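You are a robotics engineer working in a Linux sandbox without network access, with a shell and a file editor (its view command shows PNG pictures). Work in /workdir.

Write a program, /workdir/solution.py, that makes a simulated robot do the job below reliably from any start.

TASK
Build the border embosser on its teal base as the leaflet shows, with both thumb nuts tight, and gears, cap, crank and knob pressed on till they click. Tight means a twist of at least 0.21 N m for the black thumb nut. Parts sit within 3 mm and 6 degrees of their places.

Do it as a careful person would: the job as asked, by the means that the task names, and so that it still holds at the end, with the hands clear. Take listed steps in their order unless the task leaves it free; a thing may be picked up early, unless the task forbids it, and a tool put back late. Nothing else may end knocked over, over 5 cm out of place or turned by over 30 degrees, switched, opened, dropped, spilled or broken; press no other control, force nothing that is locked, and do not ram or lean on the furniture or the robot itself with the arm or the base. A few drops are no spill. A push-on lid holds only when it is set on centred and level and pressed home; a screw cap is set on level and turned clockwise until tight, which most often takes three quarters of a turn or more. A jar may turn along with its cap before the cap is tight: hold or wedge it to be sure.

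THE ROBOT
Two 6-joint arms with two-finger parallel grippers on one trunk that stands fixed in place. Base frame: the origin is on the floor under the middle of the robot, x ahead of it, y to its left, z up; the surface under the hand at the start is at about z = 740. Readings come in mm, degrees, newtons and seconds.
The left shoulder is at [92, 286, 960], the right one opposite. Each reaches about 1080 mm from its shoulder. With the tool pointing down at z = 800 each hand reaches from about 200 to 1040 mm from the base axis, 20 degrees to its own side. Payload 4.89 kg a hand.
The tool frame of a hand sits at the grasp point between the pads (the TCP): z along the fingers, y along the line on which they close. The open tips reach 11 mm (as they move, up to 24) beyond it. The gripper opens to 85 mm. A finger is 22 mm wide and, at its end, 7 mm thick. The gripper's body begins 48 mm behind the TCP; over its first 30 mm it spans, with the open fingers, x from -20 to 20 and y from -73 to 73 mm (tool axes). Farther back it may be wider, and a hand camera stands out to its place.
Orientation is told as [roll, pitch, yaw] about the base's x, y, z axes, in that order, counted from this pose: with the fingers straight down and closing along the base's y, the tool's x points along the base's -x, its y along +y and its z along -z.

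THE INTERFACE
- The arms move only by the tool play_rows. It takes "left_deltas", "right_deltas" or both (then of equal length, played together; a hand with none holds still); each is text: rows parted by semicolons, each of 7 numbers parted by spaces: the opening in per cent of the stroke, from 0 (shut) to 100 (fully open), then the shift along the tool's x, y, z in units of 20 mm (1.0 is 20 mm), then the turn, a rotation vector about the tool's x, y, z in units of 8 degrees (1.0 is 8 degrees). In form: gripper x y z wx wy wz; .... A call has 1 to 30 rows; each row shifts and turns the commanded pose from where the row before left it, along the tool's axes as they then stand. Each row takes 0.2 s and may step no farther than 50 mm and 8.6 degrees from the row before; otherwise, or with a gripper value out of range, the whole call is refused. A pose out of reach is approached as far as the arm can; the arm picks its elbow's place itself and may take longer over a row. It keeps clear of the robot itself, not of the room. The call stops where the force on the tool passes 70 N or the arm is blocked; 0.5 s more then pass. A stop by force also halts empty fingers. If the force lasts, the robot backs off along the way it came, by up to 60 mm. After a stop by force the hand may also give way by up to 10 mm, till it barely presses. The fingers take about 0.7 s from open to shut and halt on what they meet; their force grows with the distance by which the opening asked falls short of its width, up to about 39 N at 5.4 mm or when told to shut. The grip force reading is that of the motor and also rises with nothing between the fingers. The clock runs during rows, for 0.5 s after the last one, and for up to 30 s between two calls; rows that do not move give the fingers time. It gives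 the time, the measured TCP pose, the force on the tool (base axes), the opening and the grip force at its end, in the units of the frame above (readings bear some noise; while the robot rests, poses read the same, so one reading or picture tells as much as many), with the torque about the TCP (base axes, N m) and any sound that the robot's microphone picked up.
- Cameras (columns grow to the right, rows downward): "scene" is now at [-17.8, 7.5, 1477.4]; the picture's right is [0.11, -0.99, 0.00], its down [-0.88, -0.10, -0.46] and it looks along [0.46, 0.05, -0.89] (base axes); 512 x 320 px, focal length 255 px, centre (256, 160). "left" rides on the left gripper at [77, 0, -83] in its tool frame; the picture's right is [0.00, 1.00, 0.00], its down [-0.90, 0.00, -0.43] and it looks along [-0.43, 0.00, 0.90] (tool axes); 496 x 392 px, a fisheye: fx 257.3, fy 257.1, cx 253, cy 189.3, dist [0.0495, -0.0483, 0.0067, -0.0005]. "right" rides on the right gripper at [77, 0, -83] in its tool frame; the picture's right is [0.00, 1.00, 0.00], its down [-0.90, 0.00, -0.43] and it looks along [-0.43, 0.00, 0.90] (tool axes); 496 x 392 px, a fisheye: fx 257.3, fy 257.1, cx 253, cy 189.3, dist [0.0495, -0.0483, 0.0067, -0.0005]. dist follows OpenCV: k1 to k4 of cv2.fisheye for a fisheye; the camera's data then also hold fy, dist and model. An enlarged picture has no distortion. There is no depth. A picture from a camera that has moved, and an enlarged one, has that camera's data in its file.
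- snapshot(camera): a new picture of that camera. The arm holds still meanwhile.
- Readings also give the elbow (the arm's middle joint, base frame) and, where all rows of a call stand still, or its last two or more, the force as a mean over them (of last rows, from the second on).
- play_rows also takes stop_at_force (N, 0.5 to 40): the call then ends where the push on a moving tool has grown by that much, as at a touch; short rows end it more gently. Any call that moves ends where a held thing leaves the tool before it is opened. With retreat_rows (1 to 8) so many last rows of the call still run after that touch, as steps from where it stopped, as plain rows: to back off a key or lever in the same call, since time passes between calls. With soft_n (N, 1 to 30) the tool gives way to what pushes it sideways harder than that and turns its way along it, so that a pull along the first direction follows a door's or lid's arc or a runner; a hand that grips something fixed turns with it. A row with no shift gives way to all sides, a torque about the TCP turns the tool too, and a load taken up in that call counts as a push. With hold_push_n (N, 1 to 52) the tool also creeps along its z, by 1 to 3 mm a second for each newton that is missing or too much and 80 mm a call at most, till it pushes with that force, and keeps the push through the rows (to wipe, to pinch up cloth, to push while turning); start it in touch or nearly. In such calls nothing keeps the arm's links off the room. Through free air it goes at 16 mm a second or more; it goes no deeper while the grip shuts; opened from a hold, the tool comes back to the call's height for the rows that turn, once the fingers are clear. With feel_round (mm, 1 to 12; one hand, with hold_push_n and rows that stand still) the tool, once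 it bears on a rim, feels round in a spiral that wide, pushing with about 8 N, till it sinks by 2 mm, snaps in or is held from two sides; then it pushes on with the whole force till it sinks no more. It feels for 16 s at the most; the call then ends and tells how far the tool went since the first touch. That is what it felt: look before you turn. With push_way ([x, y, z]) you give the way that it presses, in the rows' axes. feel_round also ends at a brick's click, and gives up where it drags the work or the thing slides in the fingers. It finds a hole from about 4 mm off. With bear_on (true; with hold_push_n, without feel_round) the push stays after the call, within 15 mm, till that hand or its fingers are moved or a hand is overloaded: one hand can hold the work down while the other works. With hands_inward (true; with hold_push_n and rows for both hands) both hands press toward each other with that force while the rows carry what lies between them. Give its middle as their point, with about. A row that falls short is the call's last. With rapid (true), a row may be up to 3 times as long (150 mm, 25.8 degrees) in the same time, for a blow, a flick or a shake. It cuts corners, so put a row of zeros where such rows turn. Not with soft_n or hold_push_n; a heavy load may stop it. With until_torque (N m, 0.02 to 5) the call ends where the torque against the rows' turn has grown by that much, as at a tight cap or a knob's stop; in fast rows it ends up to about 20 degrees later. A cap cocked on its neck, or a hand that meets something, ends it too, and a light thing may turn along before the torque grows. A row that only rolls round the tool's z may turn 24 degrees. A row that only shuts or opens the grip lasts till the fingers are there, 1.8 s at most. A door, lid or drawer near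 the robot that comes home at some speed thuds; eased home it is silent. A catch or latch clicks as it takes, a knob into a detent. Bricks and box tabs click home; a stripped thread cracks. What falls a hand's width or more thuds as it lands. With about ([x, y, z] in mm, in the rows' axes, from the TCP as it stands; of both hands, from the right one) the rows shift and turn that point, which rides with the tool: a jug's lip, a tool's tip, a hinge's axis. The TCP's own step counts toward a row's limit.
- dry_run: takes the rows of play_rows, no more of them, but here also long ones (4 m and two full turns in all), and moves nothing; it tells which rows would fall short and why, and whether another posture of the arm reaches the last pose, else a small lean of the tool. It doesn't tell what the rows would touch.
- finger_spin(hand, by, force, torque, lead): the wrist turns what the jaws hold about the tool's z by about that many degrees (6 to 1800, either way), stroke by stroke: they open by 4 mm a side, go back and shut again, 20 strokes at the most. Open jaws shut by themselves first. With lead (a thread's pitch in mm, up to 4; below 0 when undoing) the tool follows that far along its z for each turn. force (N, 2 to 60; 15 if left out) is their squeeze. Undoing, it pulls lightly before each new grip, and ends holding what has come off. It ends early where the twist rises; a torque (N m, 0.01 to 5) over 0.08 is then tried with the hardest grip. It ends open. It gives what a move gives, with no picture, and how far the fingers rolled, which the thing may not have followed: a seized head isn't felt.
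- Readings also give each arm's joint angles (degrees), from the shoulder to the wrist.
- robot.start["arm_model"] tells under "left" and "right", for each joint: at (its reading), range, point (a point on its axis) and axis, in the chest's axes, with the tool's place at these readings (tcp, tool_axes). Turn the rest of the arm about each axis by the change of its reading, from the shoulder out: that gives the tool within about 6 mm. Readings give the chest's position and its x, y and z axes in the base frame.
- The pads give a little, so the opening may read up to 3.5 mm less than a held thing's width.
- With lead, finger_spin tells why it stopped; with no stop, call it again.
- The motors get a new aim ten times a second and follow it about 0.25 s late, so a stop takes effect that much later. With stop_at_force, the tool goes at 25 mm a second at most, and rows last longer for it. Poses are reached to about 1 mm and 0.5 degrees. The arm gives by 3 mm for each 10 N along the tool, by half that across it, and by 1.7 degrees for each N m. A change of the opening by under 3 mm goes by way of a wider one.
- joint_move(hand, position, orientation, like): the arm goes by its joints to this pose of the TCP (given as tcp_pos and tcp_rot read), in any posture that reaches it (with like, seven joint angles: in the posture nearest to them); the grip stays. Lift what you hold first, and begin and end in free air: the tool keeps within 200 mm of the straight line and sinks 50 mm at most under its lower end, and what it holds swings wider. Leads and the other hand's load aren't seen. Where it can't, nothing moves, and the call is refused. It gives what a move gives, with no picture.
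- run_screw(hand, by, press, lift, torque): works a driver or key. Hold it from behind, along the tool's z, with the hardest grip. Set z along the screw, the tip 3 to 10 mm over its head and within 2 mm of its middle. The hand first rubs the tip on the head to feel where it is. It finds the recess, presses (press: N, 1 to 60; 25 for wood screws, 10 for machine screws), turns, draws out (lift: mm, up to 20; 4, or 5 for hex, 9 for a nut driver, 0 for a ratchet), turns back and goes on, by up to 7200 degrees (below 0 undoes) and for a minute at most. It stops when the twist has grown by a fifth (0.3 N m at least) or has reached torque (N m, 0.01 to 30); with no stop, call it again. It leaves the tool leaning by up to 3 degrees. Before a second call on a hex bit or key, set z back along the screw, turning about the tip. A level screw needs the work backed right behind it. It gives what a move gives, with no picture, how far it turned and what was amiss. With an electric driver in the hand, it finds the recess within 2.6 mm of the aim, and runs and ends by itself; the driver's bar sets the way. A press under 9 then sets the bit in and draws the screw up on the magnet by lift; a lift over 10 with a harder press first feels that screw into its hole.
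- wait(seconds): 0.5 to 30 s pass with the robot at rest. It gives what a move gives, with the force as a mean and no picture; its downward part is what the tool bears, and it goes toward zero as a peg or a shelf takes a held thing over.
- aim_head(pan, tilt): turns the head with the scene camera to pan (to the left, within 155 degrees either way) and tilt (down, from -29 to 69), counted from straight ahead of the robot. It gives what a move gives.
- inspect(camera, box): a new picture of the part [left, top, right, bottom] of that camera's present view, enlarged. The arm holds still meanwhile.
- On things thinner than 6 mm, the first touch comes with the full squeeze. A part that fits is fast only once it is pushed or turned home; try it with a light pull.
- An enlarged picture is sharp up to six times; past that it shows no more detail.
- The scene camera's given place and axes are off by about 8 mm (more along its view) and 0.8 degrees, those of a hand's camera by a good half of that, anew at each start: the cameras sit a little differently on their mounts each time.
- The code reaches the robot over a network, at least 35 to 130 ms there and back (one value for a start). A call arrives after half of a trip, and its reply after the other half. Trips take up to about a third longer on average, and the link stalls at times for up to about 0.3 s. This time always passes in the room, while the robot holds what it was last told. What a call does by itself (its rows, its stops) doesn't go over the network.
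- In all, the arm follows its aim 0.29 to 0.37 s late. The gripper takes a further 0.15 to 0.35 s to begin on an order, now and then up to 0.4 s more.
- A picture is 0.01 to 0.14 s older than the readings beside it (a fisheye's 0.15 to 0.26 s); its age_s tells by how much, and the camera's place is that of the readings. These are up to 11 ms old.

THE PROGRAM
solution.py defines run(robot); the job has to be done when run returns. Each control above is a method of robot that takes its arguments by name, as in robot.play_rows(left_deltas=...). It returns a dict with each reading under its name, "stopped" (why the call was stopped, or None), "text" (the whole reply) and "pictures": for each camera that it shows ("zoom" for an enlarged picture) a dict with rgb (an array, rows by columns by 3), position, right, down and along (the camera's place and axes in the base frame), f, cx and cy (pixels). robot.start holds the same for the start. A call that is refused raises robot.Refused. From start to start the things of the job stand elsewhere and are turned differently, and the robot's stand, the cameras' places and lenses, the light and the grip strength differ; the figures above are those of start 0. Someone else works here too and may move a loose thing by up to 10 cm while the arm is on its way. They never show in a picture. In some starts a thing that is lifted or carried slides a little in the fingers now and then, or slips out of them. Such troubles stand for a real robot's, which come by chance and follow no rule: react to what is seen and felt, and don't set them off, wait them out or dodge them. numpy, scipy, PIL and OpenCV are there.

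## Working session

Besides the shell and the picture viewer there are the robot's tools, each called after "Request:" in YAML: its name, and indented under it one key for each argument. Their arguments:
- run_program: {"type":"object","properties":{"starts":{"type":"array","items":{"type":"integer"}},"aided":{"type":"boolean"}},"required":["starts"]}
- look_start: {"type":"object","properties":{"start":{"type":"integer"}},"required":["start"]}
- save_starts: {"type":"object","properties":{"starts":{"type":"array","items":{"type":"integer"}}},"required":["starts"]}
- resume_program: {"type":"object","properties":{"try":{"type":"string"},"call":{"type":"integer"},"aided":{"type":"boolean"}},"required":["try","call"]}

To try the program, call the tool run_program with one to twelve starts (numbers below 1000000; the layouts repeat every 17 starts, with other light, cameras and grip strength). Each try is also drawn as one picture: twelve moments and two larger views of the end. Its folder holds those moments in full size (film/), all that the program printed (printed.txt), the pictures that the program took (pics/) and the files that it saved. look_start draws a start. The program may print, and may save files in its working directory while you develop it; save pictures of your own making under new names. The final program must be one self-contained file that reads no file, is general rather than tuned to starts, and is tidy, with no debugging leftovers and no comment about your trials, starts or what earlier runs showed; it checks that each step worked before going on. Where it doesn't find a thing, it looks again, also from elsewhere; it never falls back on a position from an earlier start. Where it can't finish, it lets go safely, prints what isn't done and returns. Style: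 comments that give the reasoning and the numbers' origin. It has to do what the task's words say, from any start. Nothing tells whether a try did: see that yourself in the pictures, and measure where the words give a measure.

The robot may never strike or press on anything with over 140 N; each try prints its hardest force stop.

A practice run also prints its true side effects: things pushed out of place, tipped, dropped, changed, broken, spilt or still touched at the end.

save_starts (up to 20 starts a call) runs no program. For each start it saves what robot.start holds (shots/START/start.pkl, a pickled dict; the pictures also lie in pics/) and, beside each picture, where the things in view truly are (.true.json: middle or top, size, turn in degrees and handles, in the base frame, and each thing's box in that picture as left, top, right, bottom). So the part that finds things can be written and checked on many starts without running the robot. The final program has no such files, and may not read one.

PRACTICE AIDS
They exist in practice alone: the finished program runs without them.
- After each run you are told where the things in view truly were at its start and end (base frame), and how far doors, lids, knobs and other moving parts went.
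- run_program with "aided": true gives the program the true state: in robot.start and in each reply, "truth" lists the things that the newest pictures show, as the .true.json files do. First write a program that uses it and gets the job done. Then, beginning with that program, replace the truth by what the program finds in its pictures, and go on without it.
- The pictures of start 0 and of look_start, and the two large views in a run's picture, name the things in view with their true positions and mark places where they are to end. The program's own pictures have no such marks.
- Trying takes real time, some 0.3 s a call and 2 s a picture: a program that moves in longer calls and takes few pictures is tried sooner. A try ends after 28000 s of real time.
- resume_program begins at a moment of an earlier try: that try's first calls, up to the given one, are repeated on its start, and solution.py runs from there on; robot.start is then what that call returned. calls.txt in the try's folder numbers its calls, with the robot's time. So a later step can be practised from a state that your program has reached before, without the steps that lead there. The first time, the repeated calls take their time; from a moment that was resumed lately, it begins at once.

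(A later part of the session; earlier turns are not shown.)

```bash
cd /workdir && cat src/70_bench.py; sed -n '/^TABLE\|^BOARD\|^LEAFLET\|^BASE/,$p' src/10_shapes.py | head -70
```

```text
# ---------------------------------------------------------------------------------------------
# Keeping track of the parts
# ---------------------------------------------------------------------------------------------

# Patches of 265 mm that cover the board and the table round it, and then the rest of the table.
NEAR_PATCHES = [(-135, 110), (65, 110), (65, 330), (-135, 330)]
FAR_PATCHES = [(-135, 540), (65, 540), (230, 540), (230, 330)]


class Bench:
    """The two arms and what is known of the parts."""

    def __init__(self, robot):
        self.robot = robot
        self.arms = left, right = Arm(robot, "left"), Arm(robot, "right")
        left.other, right.other = right, left
        self.loose = []
        self.built = {}

    def bodies(self, *without):
        return FIXTURES + [p for p in self.loose + list(self.built.values()) if p not in without]

    @property
    def needed(self):
        return Counter(seat.kind for seat in SEATS if seat not in self.built)

    def arms_for(self, spot):
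        return sorted(self.arms, key=lambda arm: -arm.sign * spot[1])

    def use(self, arm):
        park(arm.other, self.bodies())

    def update(self, views, leading, doubted=None):
        """Brings the list of loose parts into line with new pictures."""
        known, guesses = [], []
        for part in self.loose:
            others = self.bodies(part)
            if part is doubted or any(share_in_sight(v, part, others[1:]) > 0.7 for v in leading):
                refit = fit_loose(part, views, others)
                (known if convincing(refit, 0.7) and part is not doubted else guesses).append(refit)
            else:
                known.append(part)
        others = known + list(self.built.values())
        found = known + find_parts(self.needed, leading, views, others, guesses)
        # The base's holes and marks can pass for parts, so only a missing part can be there.
        missing = self.needed - Counter(p.kind for p in found if not within(p.centre, BASE))
        found = [p for p in found if p.kind in missing or not within(p.centre, BASE)]
        # So can shadows, so a faint find goes where enough of its kind are seen far better.
        self.loose = [p for p in found if p.sharp > 0.6 or self.needed[p.kind] > sum(
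            q.kind is p.kind and q.sharp > p.sharp + 0.15 for q in found)]
        keep("update", views, None, self, leading, doubted)

    def patch_views(self, arm, patches, yaw=0):
        bodies = self.bodies() + [UNKNOWN_PARTS]
        park(arm.other, bodies)
        return [view_pair(arm, np.array([x, arm.sign * y, 15.0]), 265, 420, yaw, bodies)
                for x, y in patches]

    def take_in(self, pairs):
        self.update([view for pair in pairs for view in pair], [pair[0] for pair in pairs if pair])

    def get_bearings(self):
        """Surveys the kit; if that fails, again with the hands turned another way."""
        for twist in (0, 15, -15):
            try:
                return self.survey(twist)
            except Trouble as trouble:
                print(f"survey: {trouble}")
        raise Trouble("the kit could not be surveyed")

    def survey(self, twist):
        locate_kit(self.robot, self.arms)
        pairs = []
        for arm in self.arms:
            park(arm.other, FIXTURES + [UNKNOWN_PARTS])
            calibrate(arm, twist)
            pairs += self.patch_views(arm, NEAR_PATCHES, twist)
        # The bridge has its own rests on the board; the pictures tell whether it is there.
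        self.loose = [Part(BRIDGE, BRIDGE_START)]
        self.take_in(pairs)
        note("survey", sorted(Counter(p.kind.name for p in self.loose).items()))

    def views_of(self, spot, size, distance, bodies, first=None, yaw=0):
        """It takes two views to tell heights; if one arm cannot get both, the other helps."""
        views = []
        for arm in [first, first.other] if first else self.arms_for(spot):
            if len(views) < 2:
                self.use(arm)
                views += view_pair(arm, spot, size, distance, yaw, bodies)
        return views

    def look_at(self, spot, size, distance, bodies, doubted=None, first=None, yaw=0):
        views = self.views_of(spot, size, distance, bodies, first, yaw)
        if views:
            self.update(views, views[:1], doubted)

    def look_round(self, spot):
        """Looks for what was moved from here or fell here."""
        note("look round", spot)
        spot = np.array([np.clip(spot[0], -160, 75), spot[1], 15.0])
        self.look_at(spot, 300, 430, self.bodies() + [UNKNOWN_PARTS])

    def check_base(self):
        """The base stands loose on the board. If it has been pushed, the kit's frame goes along."""
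        views = self.views_of(BASE_TOP * Z, 215, 330, self.bodies() + [UNKNOWN_PARTS])
        shift = base_shift(views, self.bodies())
        note("base", shift.t, shift.yaw)
        keep("base", views, None, self)
        if np.linalg.norm(shift.t) + abs(shift.yaw) > 1.3:
            for arm in self.arms:
                arm.kit = arm.kit @ shift
            for part in self.loose:
                part.pose = shift.inverse() @ part.pose

    def examine(self, part, arm=None, yaw=0):
        """Looks at a part closely. Gives it as it is then seen, or None if it is not there."""
        size = 2 * part.shape.reach + 80
        for by in (0, 120):
            self.look_at(part.centre, size, 260, self.bodies(), part, arm, yaw + by)
            near = [p for p in self.loose if np.linalg.norm(p.centre - part.centre) < 30]
            note("examined", part.kind.name, part.centre, round(part.pose.tilt), [(p.kind.name, p.centre - part.centre, round(p.pose.tilt), round(float(p.sharp), 2), round(float(p.coloured), 2)) for p in near])
            same = [p for p in near if p.kind is part.kind]
            if same:
                return min(same, key=lambda p: np.linalg.norm(p.centre - part.centre))
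        self.look_round(part.centre)
        return None

    def searches(self):
        """Ever wider searches; yields after each."""
        yield
        surplus = Counter(part.kind for part in self.loose) - self.needed
        for part in sorted(self.loose, key=lambda part: part.sharp):
            if part in self.loose and (part.kind in surplus or 0 < part.sharp < 0.6):
                self.examine(part)
                yield
        for patches, yaw in ((NEAR_PATCHES, 50), (FAR_PATCHES, 0), (NEAR_PATCHES, -50)):
            for arm in self.arms:
                self.take_in(self.patch_views(arm, patches, yaw))
                yield

    def find(self, kind):
        for _ in self.searches():
            parts = [part for part in self.loose if part.kind is kind]
            if parts:
                return parts
        raise NotFound(f"no {kind.name} is to be seen")

    # -----------------------------------------------------------------------------------------
    # Handling
    # -----------------------------------------------------------------------------------------

    def plan_aside(self, parts, rests):
        """The best plan to lay one of the parts on a free spot, as nearly upright as can be."""
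        for rest in rests:
            plans = [plan_rest(arm, part, rest, self.bodies(part))
                     for part in parts for arm in self.arms]
            if any(plans):
                return min(filter(None, plans), key=lambda plan: plan.cost)
        return None

    def plan_for(self, seat, parts, choosy=False):
        """The best plan to take one of the parts straight to the seat, else to a better place.
        An awkward straight plan gives way to an easy detour: to any if choosy, else only to one
        that stands the part up."""
        plans = [plan_move(arm, part, seat.grasps, seat.ends(), self.bodies(part), seat.entry + 6)
                 for part in parts for arm in self.arms]
        if not any(plans):
            return self.plan_aside(parts, seat.kind.rests)
        plan = min(filter(None, plans), key=lambda plan: plan.cost - 2 * plan.part.sharp)
        plan.direct = True
        rests = [R for R in seat.kind.rests if choosy or R[2, 2] > plan.part.pose.axis[2] + 0.2]
        detour = plan.cost > 5.5 and self.plan_aside(parts, rests)
        return detour if detour and detour.cost + 2 < plan.cost else plan

    def grip(self, plan):
        arm, grasp, part = plan.arm, plan.grasp, plan.part
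        self.use(arm)
        travel(arm, backed(plan.start @ grasp.tool, HOVER), self.bodies(),
               opening=min(grasp.width + 2 * plan.play, STROKE))
        # A last look, from where the errors of the camera's mount matter least.
        view = arm.look(part.centre, 2 * part.shape.reach + 40)
        stiffness = springs((0.8, 0.8, 0.2), (0.5, 0.5, 2))
        seen = fit(part, [view], self.bodies(part)[1:], stiffness, (1.8, 1.2, 0.8, 0.6))
        note("  hover", seen.centre - part.centre, seen.sharp)
        keep("hover", [view], seen)
        if seen.sharp < 0.5 * part.sharp:
            raise Trouble(f"the {part.kind.name} is no longer where it was")
        tool = seen.pose @ part.pose.inverse() @ plan.start @ grasp.tool
        stopped = (arm.line(backed(tool, 7), step=5, stop_at_force=4)
                   or arm.line(tool, step=1.5, stop_at_force=4))
        if not stopped:
            arm.settle(tool, 1.6)
        if tool.local(arm.pose.t)[2] < -2.2 or np.linalg.norm(arm.pose.t - tool.t) > 4:
            note("  short", tool.local(arm.pose.t), stopped)
            arm.missed(tool, stopped)
            self.withdraw(arm)
            raise Trouble(f"the fingers did not get down to the {part.kind.name}")
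        arm.set_fingers(0)
        note("  gripped", grasp.width, arm.width, float(arm.reading("gripper_force")), tool.local(arm.pose.t), arm.force)
        if not width_fits(arm, grasp):
            arm.missed(tool)
            arm.set_fingers(min(max(grasp.width, arm.width) + 2 * plan.play, STROKE))
            self.withdraw(arm)
            raise Trouble(f"the fingers missed the {part.kind.name}")
        # The pads centre the part across; along them it stays where it lay.
        off = tool.local(arm.pose.t) * (1, 0, 1)
        arm.load = Part(part.kind, grasp.tool.inverse().shifted(-off))
        arm.grasp = grasp
        self.loose.remove(part)

    def take(self, plan):
        """Grips the part and lifts it a little."""
        self.grip(plan)
        arm, tool = plan.arm, plan.arm.pose
        arm.line(tool.shifted(25 * Z), step=10, rest=3)
        if not width_fits(arm, plan.grasp):
            arm.missed(tool)
        self.check_load(arm)

    def check_load(self, arm, pushed=False):
        """Looks how the part sits in the fingers. Gives whether it has slid."""
        if not width_fits(arm, arm.grasp):
            raise Trouble(f"the {arm.load.kind.name} has left the grip")
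        tool, load = arm.pose, arm.load
        view = arm.look(tool(load.centre) - 6 * Z, min(2 * load.shape.reach + 45, 135))
        others = self.bodies()[1:]
        # A post or a shaft may stand right before the camera.
        edges, _ = seen_edges(view, Part(load.kind, tool @ load.pose), view.blockers)
        if unhidden(view, edges, others).sum() <= 0.5 * len(edges):
            note("  in hand hidden")
            return False
        part = find_in_hand(view, tool, tip_depth(arm.width), load, others, pushed)
        # The camera tells the slide and the swivel; across, the pads know better.
        swivel = (turn_vector(part.pose.R @ (tool @ load.pose).R.T) @ tool.R)[1]
        shift = (tool.local(part.centre) - load.centre) * (1, 0, 1)
        slid = part.sharp > 0.4 and (np.linalg.norm(shift) > 2 or abs(swivel) > 6)
        note("  in hand", "SLID" if slid else "", tool.local(part.centre) - load.centre, swivel, part.sharp, part.coloured, arm.width)
        keep("hand", [view], Part(load.kind, tool @ load.pose), self)
        if part.sharp > 0.4:
            load.pose = load.pose.turned(swivel * Y, load.centre).shifted(shift)
        return slid

    def withdraw(self, arm):
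        arm.line(backed(arm.pose, 20), step=10)
        arm.line(backed(arm.pose, HOVER - 20), rest=3)

    def let_go(self, arm, play=RELEASE_PLAY):
        arm.set_fingers(min(max(arm.width, arm.grasp.width) + 2 * play, STROKE))
        arm.load = None

    def put_aside(self, arm):
        """Lays the part in the hand on a free spot, as nearly upright as the grasp allows."""
        kind, bodies = arm.load.kind, self.bodies()
        spots = free_spots(arm, arm.pose.t, bodies)
        for _ in range(3):
            end = best_rest(arm, kind, held(arm), spots, bodies)
            if end is None:
                # No rest suits: lay it down as it hangs.
                end = resting(kind, (arm.pose @ arm.load.pose).R, spots[0], spots[0][2] + 2).pose
            note("  aside", end.t, end.tilt)
            travel(arm, (end @ held(arm).tool).shifted(30 * Z), bodies)
            if not self.check_load(arm):
                break
        return self.set_down(arm, end @ held(arm).tool)

    def set_down(self, arm, tool):
        if not arm.line(tool.shifted(3 * Z), step=4, stop_at_force=4):
            arm.line(tool.shifted(-5 * Z), step=0.7, stop_at_force=2.5)
        note("  set down", arm.pose.t - tool.t)
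        part = Part(arm.load.kind, arm.pose @ arm.load.pose)
        part.sharp = 1.0
        self.loose.append(part)
        self.let_go(arm, 7)
        self.withdraw(arm)
        return part

    def nudge(self, part):
        """Pushes a part out of a corner where the fingers cannot get round it."""
        plans = [(*plan_push(arm, part, self.bodies(part)), arm) for arm in self.arms]
        cost, start, stroke, arm = min(plans, key=lambda plan: plan[0])
        if not np.isfinite(cost):
            raise Trouble(f"the fingers have no room round the {part.kind.name}")
        note("nudge", part.kind.name, part.centre, stroke, start.t, start.tilt, cost)
        self.use(arm)
        travel(arm, backed(start, HOVER), self.bodies(), opening=0)
        arm.missed(start)
        if not arm.line(start, step=5, stop_at_force=4):
            arm.line(start.shifted(stroke), step=4, stop_at_force=8)
            note("  nudged", arm.pose.t - start.t, arm.force)
            arm.line(arm.pose.shifted(-4 * unit(stroke)))
        self.withdraw(arm)
        self.look_at(part.centre + stroke / 2, 200, 330, self.bodies() + [UNKNOWN_PARTS], part)

    def remove(self, part):
        """Lays a part that is in the way on a free spot; if it cannot be gripped, nudges it."""
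        part = self.examine(part)
        plan = part and self.plan_aside([part], part.kind.rests)
        note("remove", part and part.kind.name, bool(plan))
        if plan:
            self.take(plan)
            self.put_aside(plan.arm)
        elif part:
            self.nudge(part)

    def neighbours(self, body):
        """The loose parts within a hand's breadth, the nearest first. The bridge stays put."""
        gaps = {part: clearance(body.pose(body.shape.skin)[None], 0, [part], 90)[0]
                for part in self.loose if part is not body and part.kind is not BRIDGE}
        return sorted((part for part in gaps if gaps[part] < 90), key=gaps.get)

    def make_room(self, part):
        """Takes away a loose neighbour if that can help, else nudges the part itself."""
        near = self.neighbours(part)
        without = self.bodies(part, *near)
        if any(plan_rest(arm, part, rest, without)
               for rest in part.kind.rests for arm in self.arms):
            for other in near:
                if self.plan_aside([other], other.kind.rests):
                    return self.remove(other)
        return self.nudge(part)

    def fetch(self, seat):
        """Takes a part in a grasp that suits the seat, and gives the arm that holds it. A part
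        that lies on its side or its head is first stood up, a quarter turn at a time."""
        laid = None
        for _ in range(12):
            # What has fallen on the base would be in the way now or later.
            strays = [part for part in self.loose if within(part.centre, BASE)]
            if any(part.kind is not seat.kind for part in strays):
                self.remove(next(part for part in strays if part.kind is not seat.kind))
                continue
            parts = strays or self.find(seat.kind)
            plan = self.plan_for(seat, parts, laid is None)
            if plan:
                part = self.examine(plan.part, plan.arm, tool_yaw(plan.start @ plan.grasp.tool))
            else:
                part = self.examine(parts[0])
            if not part:
                continue
            plan = self.plan_for(seat, [part], laid is None)
            crowd = [p for p in self.neighbours(Part(seat.kind, seat.pose)) if p is not part]
            if not plan:
                self.make_room(part)
            elif crowd and not plan.direct and laid and laid.overlaps(part) and part.pose.tilt < 25:
                # The part stands free and upright, so it is the seat that lacks room.
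                self.remove(crowd[0])
            else:
                note("plan", plan.arm.side, plan.direct, plan.grasp.width, plan.grasp.slant, plan.grasp.tool.t[2] - tip_depth(plan.grasp.width), plan.play, plan.cost)
                self.take(plan)
                if plan.direct:
                    return plan.arm
                laid = self.put_aside(plan.arm)
        raise Trouble(f"no {seat.kind.name} could be taken in a grasp that suits its seat")


def width_fits(arm, grasp):
    """The pads give, so the opening reads up to 3.5 mm less than the part's width."""
    return -3.7 < arm.width - grasp.width < 2


def held(arm):
    """The grasp as the part now sits in the fingers."""
    return Grasp(arm.load.pose.inverse(), arm.grasp.grip)


BOARD_TOP, BASE_TOP = 11.0, 27.0
BOARD = (-185.0, 75.0, -320.0, 320.0)
TABLE = (-244.0, 555.0, -650.0, 650.0)
BASE = (-60.0, 48.0, -90.0, 90.0)
SHELF_X, SHELF_Z = 275.0, 630.0  # the front and the underside of the shelf on the far wall
BRIDGE_START = Pose(t=(-130, 0, 19))  # on its two rests on the board
SHAFT_Y, POST_Y, SLOT_X = 16.0, 70.0, 33.0
POST_TOP = 101.0

# The flat marks on the base's top by which the cameras are calibrated.
BASE_MARKS = joined(
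    [outline_samples(rectangle(*BASE, BASE_TOP), 9),
     outline_samples([(-57, -12.1, BASE_TOP), (-57, 12.1, BASE_TOP), (-42.8, 0, BASE_TOP)], 4)]
    + [ring_samples(0, side * SHAFT_Y, BASE_TOP, 6.2, 2) for side in (1, -1)]
    + [outline_samples(rectangle(x - 6.37, x + 6.37, -15.37, 15.37, BASE_TOP), 4)
       for x in (SLOT_X, -SLOT_X)])


class Body:
    """A shape at a place."""

    def __init__(self, shape, pose=None):
        self.shape, self.pose = shape, pose or Pose()

    @property
    def centre(self):
        return self.pose(self.shape.centre)

    def hides(self, eye, points, shrink=0.4):
        return self.shape.hides(self.pose.local(eye), self.pose.local(points), shrink)


def fixtures():
    """The table, the board with its pegs and holders, and the base with its posts."""
    on = BOARD_TOP
    bodies = [Body(Shape([box(*TABLE, -30, 0)], step=4)),
              Body(Shape([box(*BOARD, 0, on)], step=3)),
              Body(Shape([box(*BASE, on, BASE_TOP)], step=3))]
    small = [box(-151, -131, -266.6, -259, on, 27), cone(on, 21, 3.4, x=-141.2, y=-214.4),
             cone(on, 18, 3.4, x=-141.2, y=203)]
    for side in (1, -1):
        small += [cone(BASE_TOP, POST_TOP, 4, y=side * POST_Y),
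                  cone(on, 27, 3.4, x=35.2, y=side * 135.4),
                  cone(on, 18.5, 3.4, x=-141.2, y=side * 135.4),
                  cone(on, 19, 3, x=-53, y=side * 271.5),
                  box(19.2, 51.2, side * 203.3 - 16, side * 203.3 + 16, on, 27),
                  box(24.6, 45.8, side * 271.5 - 20, side * 271.5 + 20, on, 19),
                  box(-155, -105, side * 43.8 - 5, side * 43.8 + 5, on, 19)]
    for s in small:
        rings = [(z, s["r0"], *s["lo"][:2]) for z in (s["lo"][2], s["hi"][2])] if s["round"] else []
        bodies.append(Body(Shape([s], rings)))
    return bodies


# The leaflet leans back by 31 degrees; its stand fills the room behind it.
LEAFLET = Body(Shape([box(0, 160, -215, 215, 0, 311)], step=4), Pose(turn(31 * Y), (121, 0, 0)))
FIXTURES = fixtures() + [LEAFLET]
```

View /workdir/tmp/s.png

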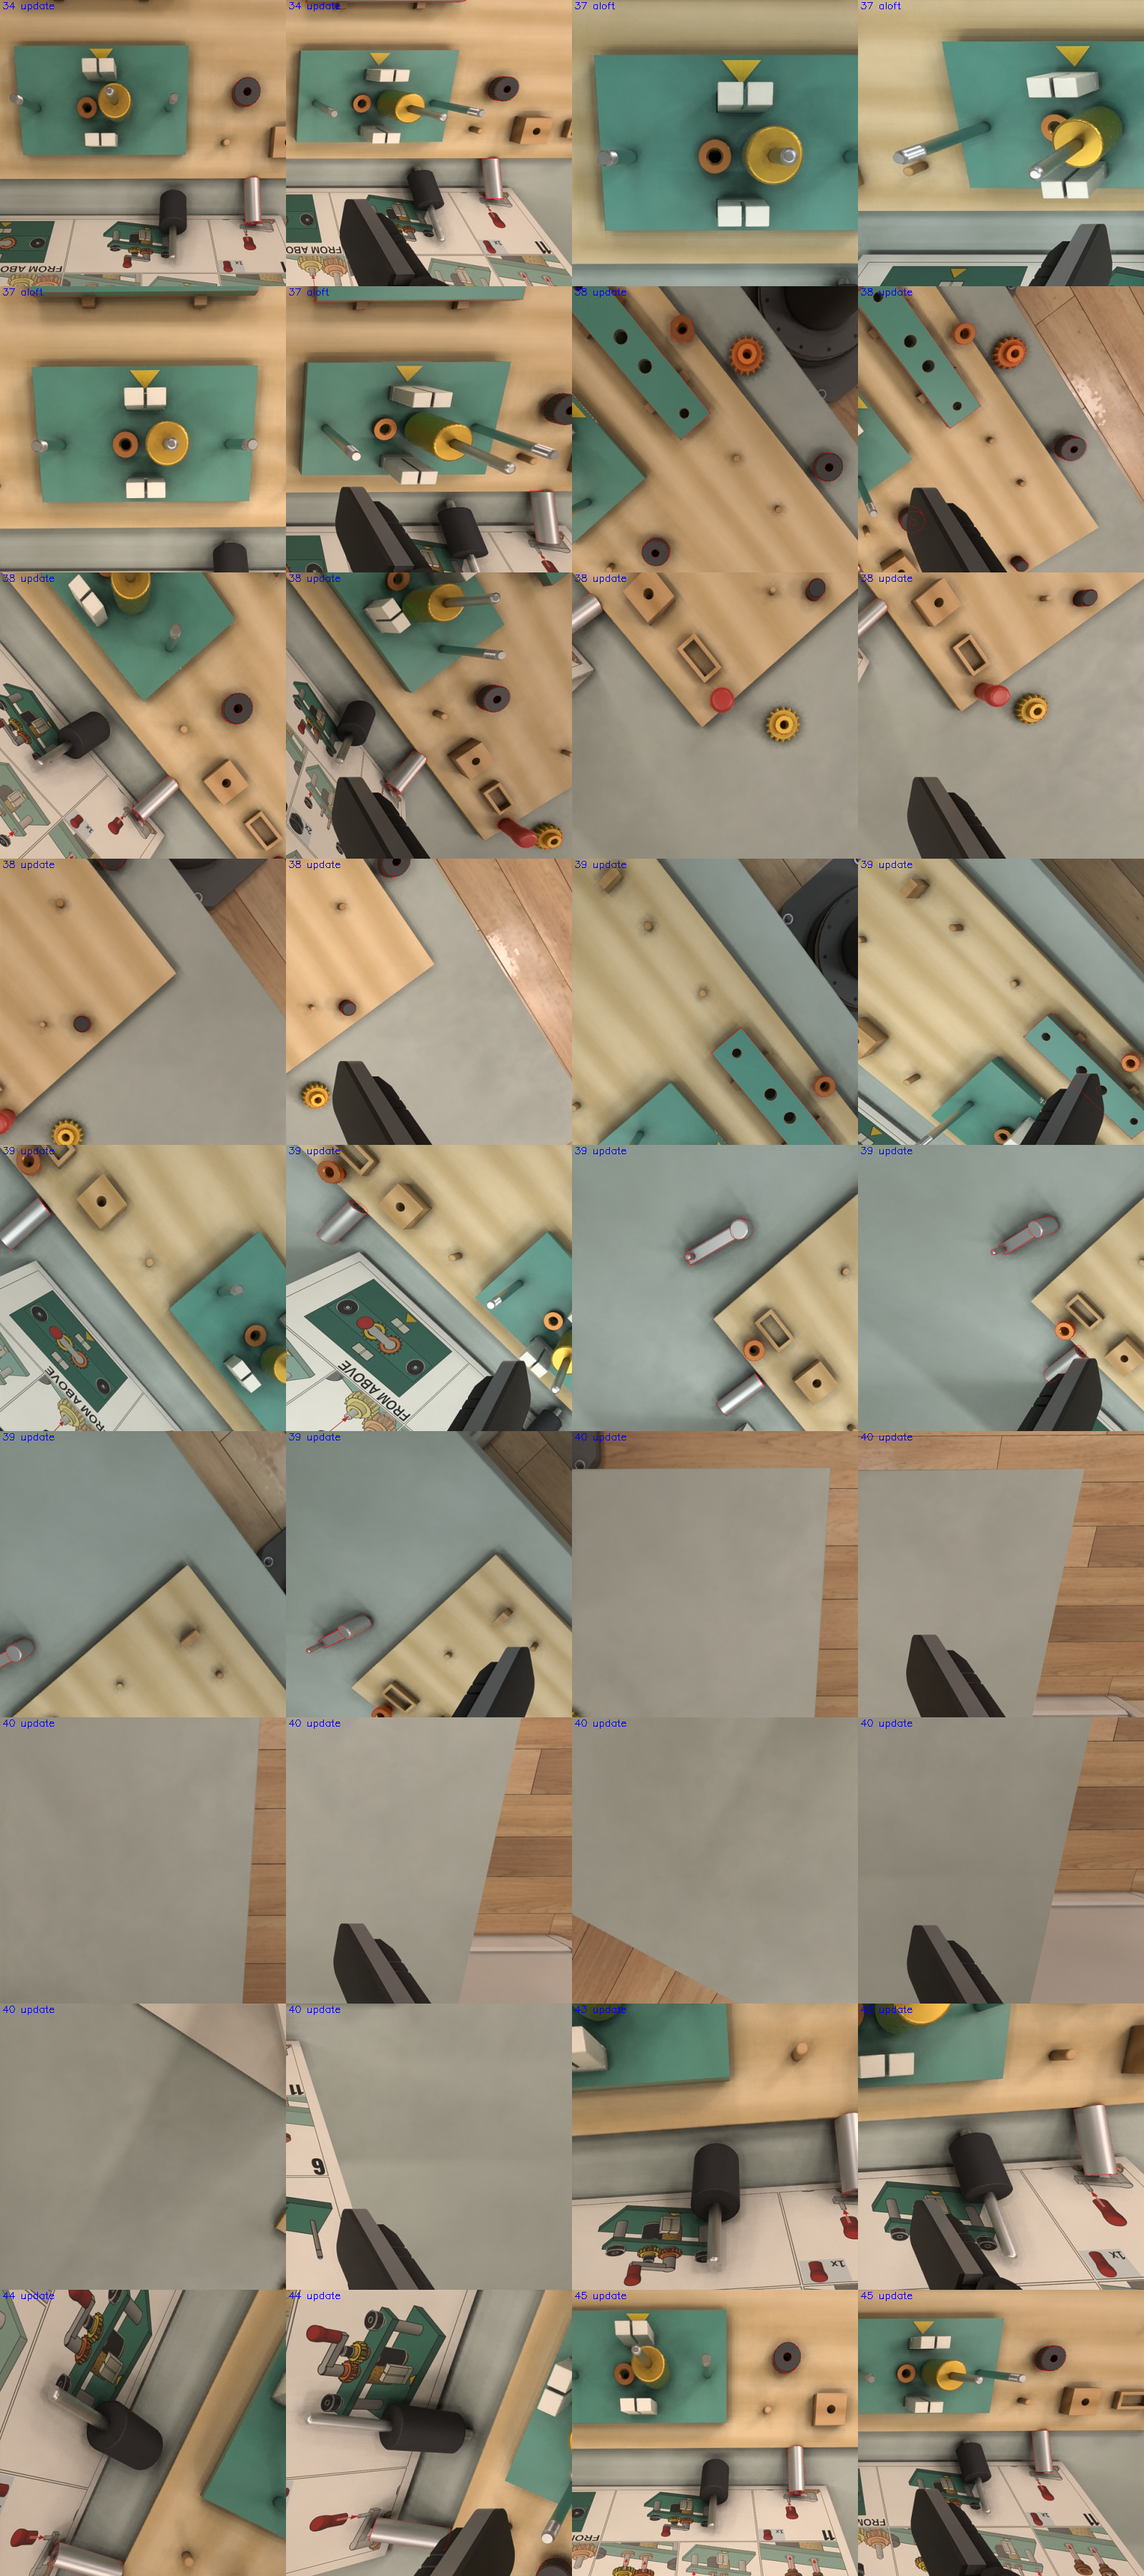

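```bash
cd /workdir && cat dev/sim.py; cat src/60_grasps.py; cat dev/t15.py
```

```text
"""offline helpers: a job from a saved state, with arms placed by hand"""
from k import *
class Fake:
    Refused=KeyError
def job_at(run,k):
    n=int(run.split('start')[1]); r=Fake(); r.start=pickle.load(open(f'/workdir/shots/{n%17}/start.pkl','rb'))
    b,_=load_state(r,f'/workdir/runs/{run}/state{k}.pkl')
    for a in b.arms: put(a,a.home)
    return b
def put(arm,pose,width=85):
    raw=arm.kit@pose; R=arm.lean.T@raw.R
    arm.reply=dict(arm.reply); arm.reply[arm.side+'_tcp_pos']=raw.t; arm.reply[arm.side+'_tcp_rot']=Rotation.from_matrix(R@DOWN).as_euler('xyz',degrees=True); arm.reply[arm.side+'_width']=width
# ---------------------------------------------------------------------------------------------
# Choosing grasps
# ---------------------------------------------------------------------------------------------

class Grasp:
    """The tool's pose in a part's frame, and how poorly it holds there."""

    def __init__(self, tool, grip):
        self.tool, self.grip, self.width = tool, grip, grip[1]
        self.slant = round(angle_between(tool.axis, -Z))
        self.cost = 0.0

    def contact(self, face):
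        """The points of the grip's face that lie under the pads (22 by 37 mm)."""
        x, _, z = self.tool.local(face).T
        z -= tip_depth(self.width)
        return face[(abs(x) < 10) & (z < -0.4) & (z > -36)]


def face_of(grip, steps=(2, 2, 1)):
    return np.array(list(itertools.product(*map(spread, grip[2], grip[3], steps))))


def extent(points):
    return np.linalg.norm(np.ptp(points, axis=0)) if len(points) else 0.0


@cache
def grasps(kind):
    """The ways to hold a part. The longer the line on which it meets the pads, the less it can
    swivel between them."""
    found = {}
    for grip in kind.grips:
        closing, width, lo, hi = grip
        face, spots = face_of(grip), face_of(grip, (14, 14, np.clip((hi[2] - lo[2]) / 7, 1.5, 9)))
        if closing is not None:
            ways = [closing, -closing]
        else:
            ways = [turn(a * Z) @ Y for a in (range(0, 360, 30) if kind.period else [0])]
        hand, down = hand_balls(width + 1.4, True), -X if closing is Z else -Z
        for way, angle in itertools.product(ways, range(-165, 181, 15)):
            if closing is Z and not kind.period and angle:
                continue
            R = turn(angle * way) @ np.column_stack([np.cross(way, down), way, down])
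            choices = ((0.5, 2, 4, 7), (0, -4, 4)) if angle % 180 else ((1.5, 2.5, 3.5), (0,))
            for spot, depth, off in itertools.product(spots, *choices):
                grasp = Grasp(Pose(R, spot + R @ (off, 0, depth - tip_depth(width))), grip)
                under = grasp.contact(face)
                if extent(under) < 2.9:
                    continue
                lever = np.linalg.norm((under.mean(0) - kind.balance)[:2])
                # The hand stops up to 1.5 mm off, and with too little bite rides over the part.
                # A flange or a hub, taken from above, is 6 mm high; the tips should use all of it.
                bite = tip_depth(width) - grasp.tool.local(under)[:, 2].min()
                shallow = 0.45 * max(4 - bite, 0) if angle % 180 else 0.9 * max(5.5 - bite, 0)
                grasp.cost = 6 / min(extent(under), 30) + 0.03 * (lever + abs(off)) + shallow
                # Of grasps that are nearly the same, only the best is kept.
                mesh = 0.1 * kind.shape.reach + 0.5 if angle % 180 else 1
                key = (width, angle, *way, *np.round(grasp.tool.t / mesh))
                if ((key not in found or grasp.cost < found[key].cost) and
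                        (kind.shape.distance(grasp.tool(hand[:, :3])) - hand[:, 3]).min() > 0.25):
                    found[key] = grasp
    return list(found.values())


def alike(kind, pose):
    """The poses in which the part fills the same room."""
    R = pose.R
    if not kind.period and 3 < pose.tilt < 177:
        level = unit(np.cross(Z, pose.axis))
        R = np.column_stack([np.cross(level, pose.axis), level, pose.axis])
    poses = [Pose(R @ turn(a * Z), pose.t) for a in range(0, 360, kind.period or 15)]
    if kind.reversible:
        poses += [p @ Pose(turn(180 * Y), kind.shape.height * Z) for p in poses]
    return poses


def backed(tool, by):
    return tool.shifted(-by * tool.axis)


LEVELS = FIXTURES[:3]
HOVER = 70.0  # from this far back the hand camera has the grasp in the middle of its picture
RELEASE_PLAY = 3.0


def gap_costs(gaps, least, weight):
    return np.where(gaps < least, np.inf, weight / np.maximum(gaps, least))


def first_costs(options, poses, play, bodies):
    """For each grasp and pose of the part, what the tool's tilt and the room at its tips cost."""
    R, t = stacked([grasp.tool for grasp in options])
    turns, places = stacked(poses)
    up = np.einsum("pi,gij->gpj", turns[:, 2], R)
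    # The tool should point down, and its two fingers should reach equally far down.
    costs = (np.degrees(np.arccos(np.clip(-up[..., 2], -1, 1))) / 40) ** 2 + 4 * abs(up[..., 1])
    costs[costs > 3.5] = np.inf
    g, p = np.nonzero(np.isfinite(costs))
    if len(g):
        widths = np.array([grasp.width for grasp in options])
        aside, deep = widths / 2 + play + 3.5, tip_depth(widths) - 4
        tips = np.stack([np.stack([x + 0 * widths, side * aside, deep], 1)
                         for x in (-7, 7) for side in (1, -1)], 1)
        tips = np.einsum("gij,gkj->gki", R, tips) + t[:, None]
        tips = np.einsum("nij,nkj->nki", turns[p], tips[g]) + places[p, None]
        costs[g, p] += gap_costs(clearance(tips, 3.5, bodies, 12), 0.7, 1.0)
    return costs


def hand_costs(arm, tools, costs, width, play, bodies, rise):
    """Adds what it costs to have the whole hand at these poses, where it comes or goes along its
    fingers, open by play on each side, and plumb by rise while shut. Infinite if it cannot."""
    costs = costs.copy()
    open_way = [lambda t, by=by: backed(t, by) for by in (0, 8, 20, 40, HOVER)]
    shut_way = [lambda t, by=by: t.shifted(by * Z) for by in spread(0, rise, 20)]
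    live = np.flatnonzero(np.isfinite(costs))
    if not len(live):
        return costs
    ok, roll, own = arm.reachable([move(tools[k]) for k in live
                                   for move in (open_way[0], open_way[-1], shut_way[-1])],
                                  width + 2 * play)
    costs[live] += np.maximum(28 - own.reshape(-1, 3).min(1), 0) / 5
    # Far over on the other arm's side there is little room to move.
    over = np.maximum([-arm.sign * tools[k].t[1] - 100 for k in live], 0)
    awkward = 0.4 * (roll[::3] / 120) ** 2 + over / 300
    costs[live] += np.where(ok.reshape(-1, 3).all(1), awkward, np.inf)
    # Matrices that differ by 0.6 are 25 degrees apart.
    for (miss, cost), k in itertools.product(arm.misses, live):
        if (np.linalg.norm(tools[k].t - miss.t) < HOVER + 10
                and np.linalg.norm(tools[k].R - miss.R) < 0.6):
            costs[k] += cost
    standing = [body for body in bodies if body not in LEVELS]
    for group, least, weight in ((LEVELS, 0.5, 0.2), (standing, 0.8, 2.5)):
        live = np.flatnonzero(np.isfinite(costs))
        if len(live):
            gaps = np.min([gaps_along(arm, [move(tools[k]) for k in live for move in way], opening,
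                                      group, fine=True, enough=12).reshape(len(live), -1).min(1)
                           for way, opening in ((open_way, width + 2 * play), (shut_way, width))],
                          axis=0)
            costs[live] += gap_costs(gaps, least, weight)
    return costs


class Plan:
    """An arm takes the part, in one of its alike poses, with the fingers open by play a side."""

    def __init__(self, arm, part, grasp, start, play, cost):
        self.arm, self.part, self.grasp = arm, part, grasp
        self.start, self.play, self.cost = start, play, cost
        self.direct = False


def best_end(arm, grasp, ends, bodies, rise, costs=None):
    """Of the ends, the one where a part so held is best let go, and what that costs."""
    if costs is None:
        costs = first_costs([grasp], ends, RELEASE_PLAY, bodies)[0]
    costs = hand_costs(arm, [end @ grasp.tool for end in ends], costs, grasp.width, RELEASE_PLAY,
                       bodies, rise)
    return ends[costs.argmin()], costs.min()


def plan_move(arm, part, options, ends, bodies, rise=20):
    """The cheapest plan to bring the part to one of the ends with one of the grasps, or None."""
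    starts, best = alike(part.kind, part.pose), None
    giving = first_costs(options, ends, RELEASE_PLAY, bodies)
    # The wider the fingers open round the part, the less a wrong guess of its place matters.
    for play, narrow in ((5, 0), (2.5, 0.7)):
        taking = first_costs(options, starts, play, bodies) + narrow
        least = taking.min(1) + giving.min(1) + [grasp.cost for grasp in options]
        tried, since = Counter(), 0
        for k in np.argsort(least):
            grasp, limit = options[k], best.cost if best else np.inf
            # The first costs leave out at least 0.45 for the gaps round the hand.
            if least[k] + 0.45 >= limit or since > 8:
                break
            # Grasps that differ only in depth mostly fail alike.
            family = (grasp.width, grasp.tool.R.tobytes())
            tried[family] += 1
            if tried[family] > 4:
                continue
            since += best is not None
            tools = [start @ grasp.tool for start in starts]
            take = hand_costs(arm, tools, taking[k], grasp.width, play, bodies, 20)
            if np.isfinite(take.min()):
                _, give = best_end(arm, grasp, ends, bodies, rise, giving[k])
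                cost = grasp.cost + take.min() + give
                if cost < limit:
                    best = Plan(arm, part, grasp, starts[take.argmin()], play, cost)
    return best


def ease(arm, spots):
    """For each spot, the share of the hand's turns and leans in which the arm gets there easily."""
    turns = [turn(35 * way) @ tool_axes(yaw) for way in (X, Y, -X, -Y) for yaw in (-100, 0, 100)]
    ok, _, gap = arm.reachable([Pose(R, spot + 30 * Z) for spot in spots for R in turns])
    return (ok & (gap > 28)).reshape(len(spots), -1).mean(1)


def plan_push(arm, part, bodies):
    """The cheapest way to push a part toward more room with the shut fingertips: its cost, the
    tool's pose behind the part, and the stroke. A long part may be pushed near an end."""
    skin, middle = part.pose(part.shape.skin), part.pose(part.kind.balance)
    steps, options = np.arange(0, 61, 5), []
    walls = [b for b in bodies if b not in LEVELS or b.shape.height > part.lowest + 3]
    for angle in range(0, 360, 15):
        way, aside = turn(angle * Z).T[:2]
        along, across = (skin - middle) @ way, (skin - middle) @ aside
        for off in (0, across.min() + 5, across.max() - 5)[:3 if np.ptp(across) > 40 else 1]:
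            # What is ahead of the fingers slides till it meets something.
            ahead = abs(across - off) < 14
            gaps = clearance(skin[ahead] + Z + steps[:, None, None] * way, 0, bodies)
            length = steps[np.cumprod(gaps > min(gaps[0], 0) - 1).sum() - 1]
            end = middle + length * way
            if length < 10 or not within(end, TABLE, min(25, middle[0] - TABLE[0] - 1)):
                continue
            # It must not end where the arms get at it less easily than now.
            now, then = np.maximum(*(ease(a, [middle, end]) for a in (arm, arm.other)))
            if then < min(now, 0.6):
                continue
            room = clearance(end[None, None], 0, walls, 80)[0]
            cost = 6 - 3 * then - room / 30 - length / 120 + 2 * within(end, BASE) + 0.03 * abs(off)
            for back, z, yaw, lean in itertools.product(
                    (12, 18), spread(skin[ahead, 2].min() + 3, skin[ahead, 2].max() - 3, 5)[:4],
                    range(0, 360, 90), (0 * X, 25 * X, -25 * X, 25 * Y, -25 * Y)):
                R = turn(lean) @ tool_axes(angle + yaw)
                tip = middle * (1, 1, 0) + off * aside + (along[ahead].min() - back) * way + z * Z
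                options.append((cost + 0.02 * abs(lean).sum() + 0.03 * (z - part.lowest),
                                Pose(R, tip - tip_depth(0) * R[:, 2]), (length + back - 12) * way))
    if not options:
        return np.inf, None, None
    costs, starts, strokes = zip(*options)
    tips = placed(starts, [(x, 0, tip_depth(0) - 8) for x in (-3, 3)])
    costs = np.where(clearance(tips, 7.5, bodies + [part]) > 0, costs, np.inf)
    costs = hand_costs(arm, starts, costs, 0, 0, bodies + [part], 0)
    for k in np.argsort(costs)[:np.isfinite(costs).sum()]:
        tools = [starts[k].shifted(share * strokes[k]) for share in spread(0, 1, 0.2)]
        if np.isfinite(hand_costs(arm, tools, np.zeros(len(tools)), 0, 0, bodies, 0)).all():
            return costs[k], starts[k], strokes[k]
    return np.inf, None, None


@cache
def level_spots(arm):
    """Places on the arm's half of the board or the table, and the ease of each."""
    spots = np.array([(x, arm.sign * y, 0.0) for x in range(-150, 51, 20)
                      for y in range(60, 421, 20)])
    spots[:, 2] = ground(spots)
    level = within(spots, BOARD, 30) | ~within(spots, BOARD, -45)
    spots = spots[level & ~within(spots, BASE, -45)]
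    return spots, ease(arm, spots)


def free_spots(arm, near, bodies, count=3):
    """Roomy places in easy reach, not far from near; that place itself has proved awkward. What
    slips or rolls within 170 mm of the table's edge may go over it."""
    spots, easy = level_spots(arm)
    room = clearance((spots + 8 * Z)[:, None], 0, [b for b in bodies if b not in LEVELS], 70)
    away = np.linalg.norm((spots - near)[:, :2], axis=1)
    risk = np.maximum(TABLE[0] + 170 - spots[:, 0], 0)
    worth = room + 60 * easy - 0.05 * away - 0.3 * risk
    worth[(room <= 25) | (away <= 40)] = -np.inf
    if not np.isfinite(worth.max()):
        raise Trouble(f"the {arm.side} hand has no free spot to lay a part on")
    chosen = []
    while len(chosen) < count and np.isfinite(worth.max()):
        chosen.append(spots[worth.argmax()])
        worth[np.linalg.norm(spots - chosen[-1], axis=1) < 70] = -np.inf
    return chosen


def rest_poses(kind, rest, spots):
    """The ways to lay a part on one of the spots in this rest. If the fingertips land first, it
    drops the last 2 mm."""
    spins = (0, 180) if kind.period != 360 and abs(rest[2, 2]) < 0.99 else (0,)
    # The bridge's ends look alike, so it stays turned about as it came.
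    yaws = range(-60, 61, 30) if kind is BRIDGE else range(0, 360, 30)
    return [resting(kind, turn(yaw * Z) @ rest @ turn(spin * Z), spot, spot[2] + 2).pose
            for spot in spots for yaw in yaws for spin in spins]


def plan_rest(arm, part, rest, bodies):
    """The cheapest plan to lay the part on a free spot in this rest, or None."""
    ends = rest_poses(part.kind, rest, free_spots(arm, part.centre, bodies))
    return plan_move(arm, part, grasps(part.kind), ends, bodies)


def best_rest(arm, kind, grasp, spots, bodies):
    """Where a part so held is best laid down, or None. One that is left lying will next be
    taken with the hand leaning toward its top, so there has to be room for that."""
    for rest in kind.rests:
        ends = rest_poses(kind, rest, spots)
        costs = first_costs([grasp], ends, RELEASE_PLAY, bodies)[0]
        if 10 < ends[0].tilt < 170:
            leaning = tool_axes(0, min(ends[0].tilt, 50))
            later = [backed(Pose(turn(heading(end.axis) * Z) @ leaning, end(kind.shape.centre)), by)
                     for end in ends for by in (25, 90)]
            gaps = gaps_along(arm, later, STROKE, [b for b in bodies if b not in LEVELS])
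            costs += 5 * (1 - arm.reachable(later)[0] * gaps.clip(0) / 30).reshape(-1, 2).max(1)
        end, cost = best_end(arm, grasp, ends, bodies, 20, costs)
        if np.isfinite(cost):
            return end
    return None


from geo import *
cv2.setNumThreads(1)
for n in map(int,sys.argv[1:]):
    D=load(n); vs=[unpack(d) for d in D['survey']]; t0=time.process_time()
    known=[Part(BRIDGE,Pose(None,(-130,0,19)))]
    ch=find_parts(WANT,vs[::2],vs,known); kit=kit_of(D); out=[]; true=[]
    for t in D['truth']:
        k=NAMES[t['name']]; c=kit.local(t['centre'])
        if k is BRIDGE: continue
        m=[p for p in ch if p.kind is k]; p=min(m,key=lambda p:np.linalg.norm(p.centre-c)) if m else None
        if p is None or np.linalg.norm(p.centre-c)>10: out.append(f"MISSED {k.name} {c} tilt {t['tilt']}"); continue
        true.append(p)
        e=np.linalg.norm(p.centre-c); dt=abs(p.pose.tilt-t['tilt'])
        if k is SPACER: dt=min(dt,abs(180-p.pose.tilt-t['tilt']))
        if e>2 or dt>6 or p.sharp<.5: out.append(f"{k.name} e{e:.1f} tilt {p.pose.tilt:.0f}/{t['tilt']} s{p.score:.0f} {p.sharp:.2f} {p.coloured:.2f}")
    for k in (CRANK,KNOB):
        if not any(p.kind is k for p in true): true+=sorted([p for p in ch if p.kind is k],key=lambda p:-p.score)[:1]
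    f=lambda p:f"{p.kind.name} t{p.pose.tilt:.0f} s{p.score:.0f} {p.sharp:.2f} {p.coloured:.2f} {p.distinct:.2f}"
    print(n,len(ch),f'{time.process_time()-t0:.0f}s',[f(p) for p in true if p.kind in (CRANK,) or p.sharp<.62],'EXTRA',[f(p)+f' {p.centre.round()}' for p in ch if p not in true],out,flush=True)
    pickle.dump([(KINDS.index(p.kind),p.pose.R,p.pose.t) for p in ch],open(f'data/{n}_parts.pkl','wb'))
```

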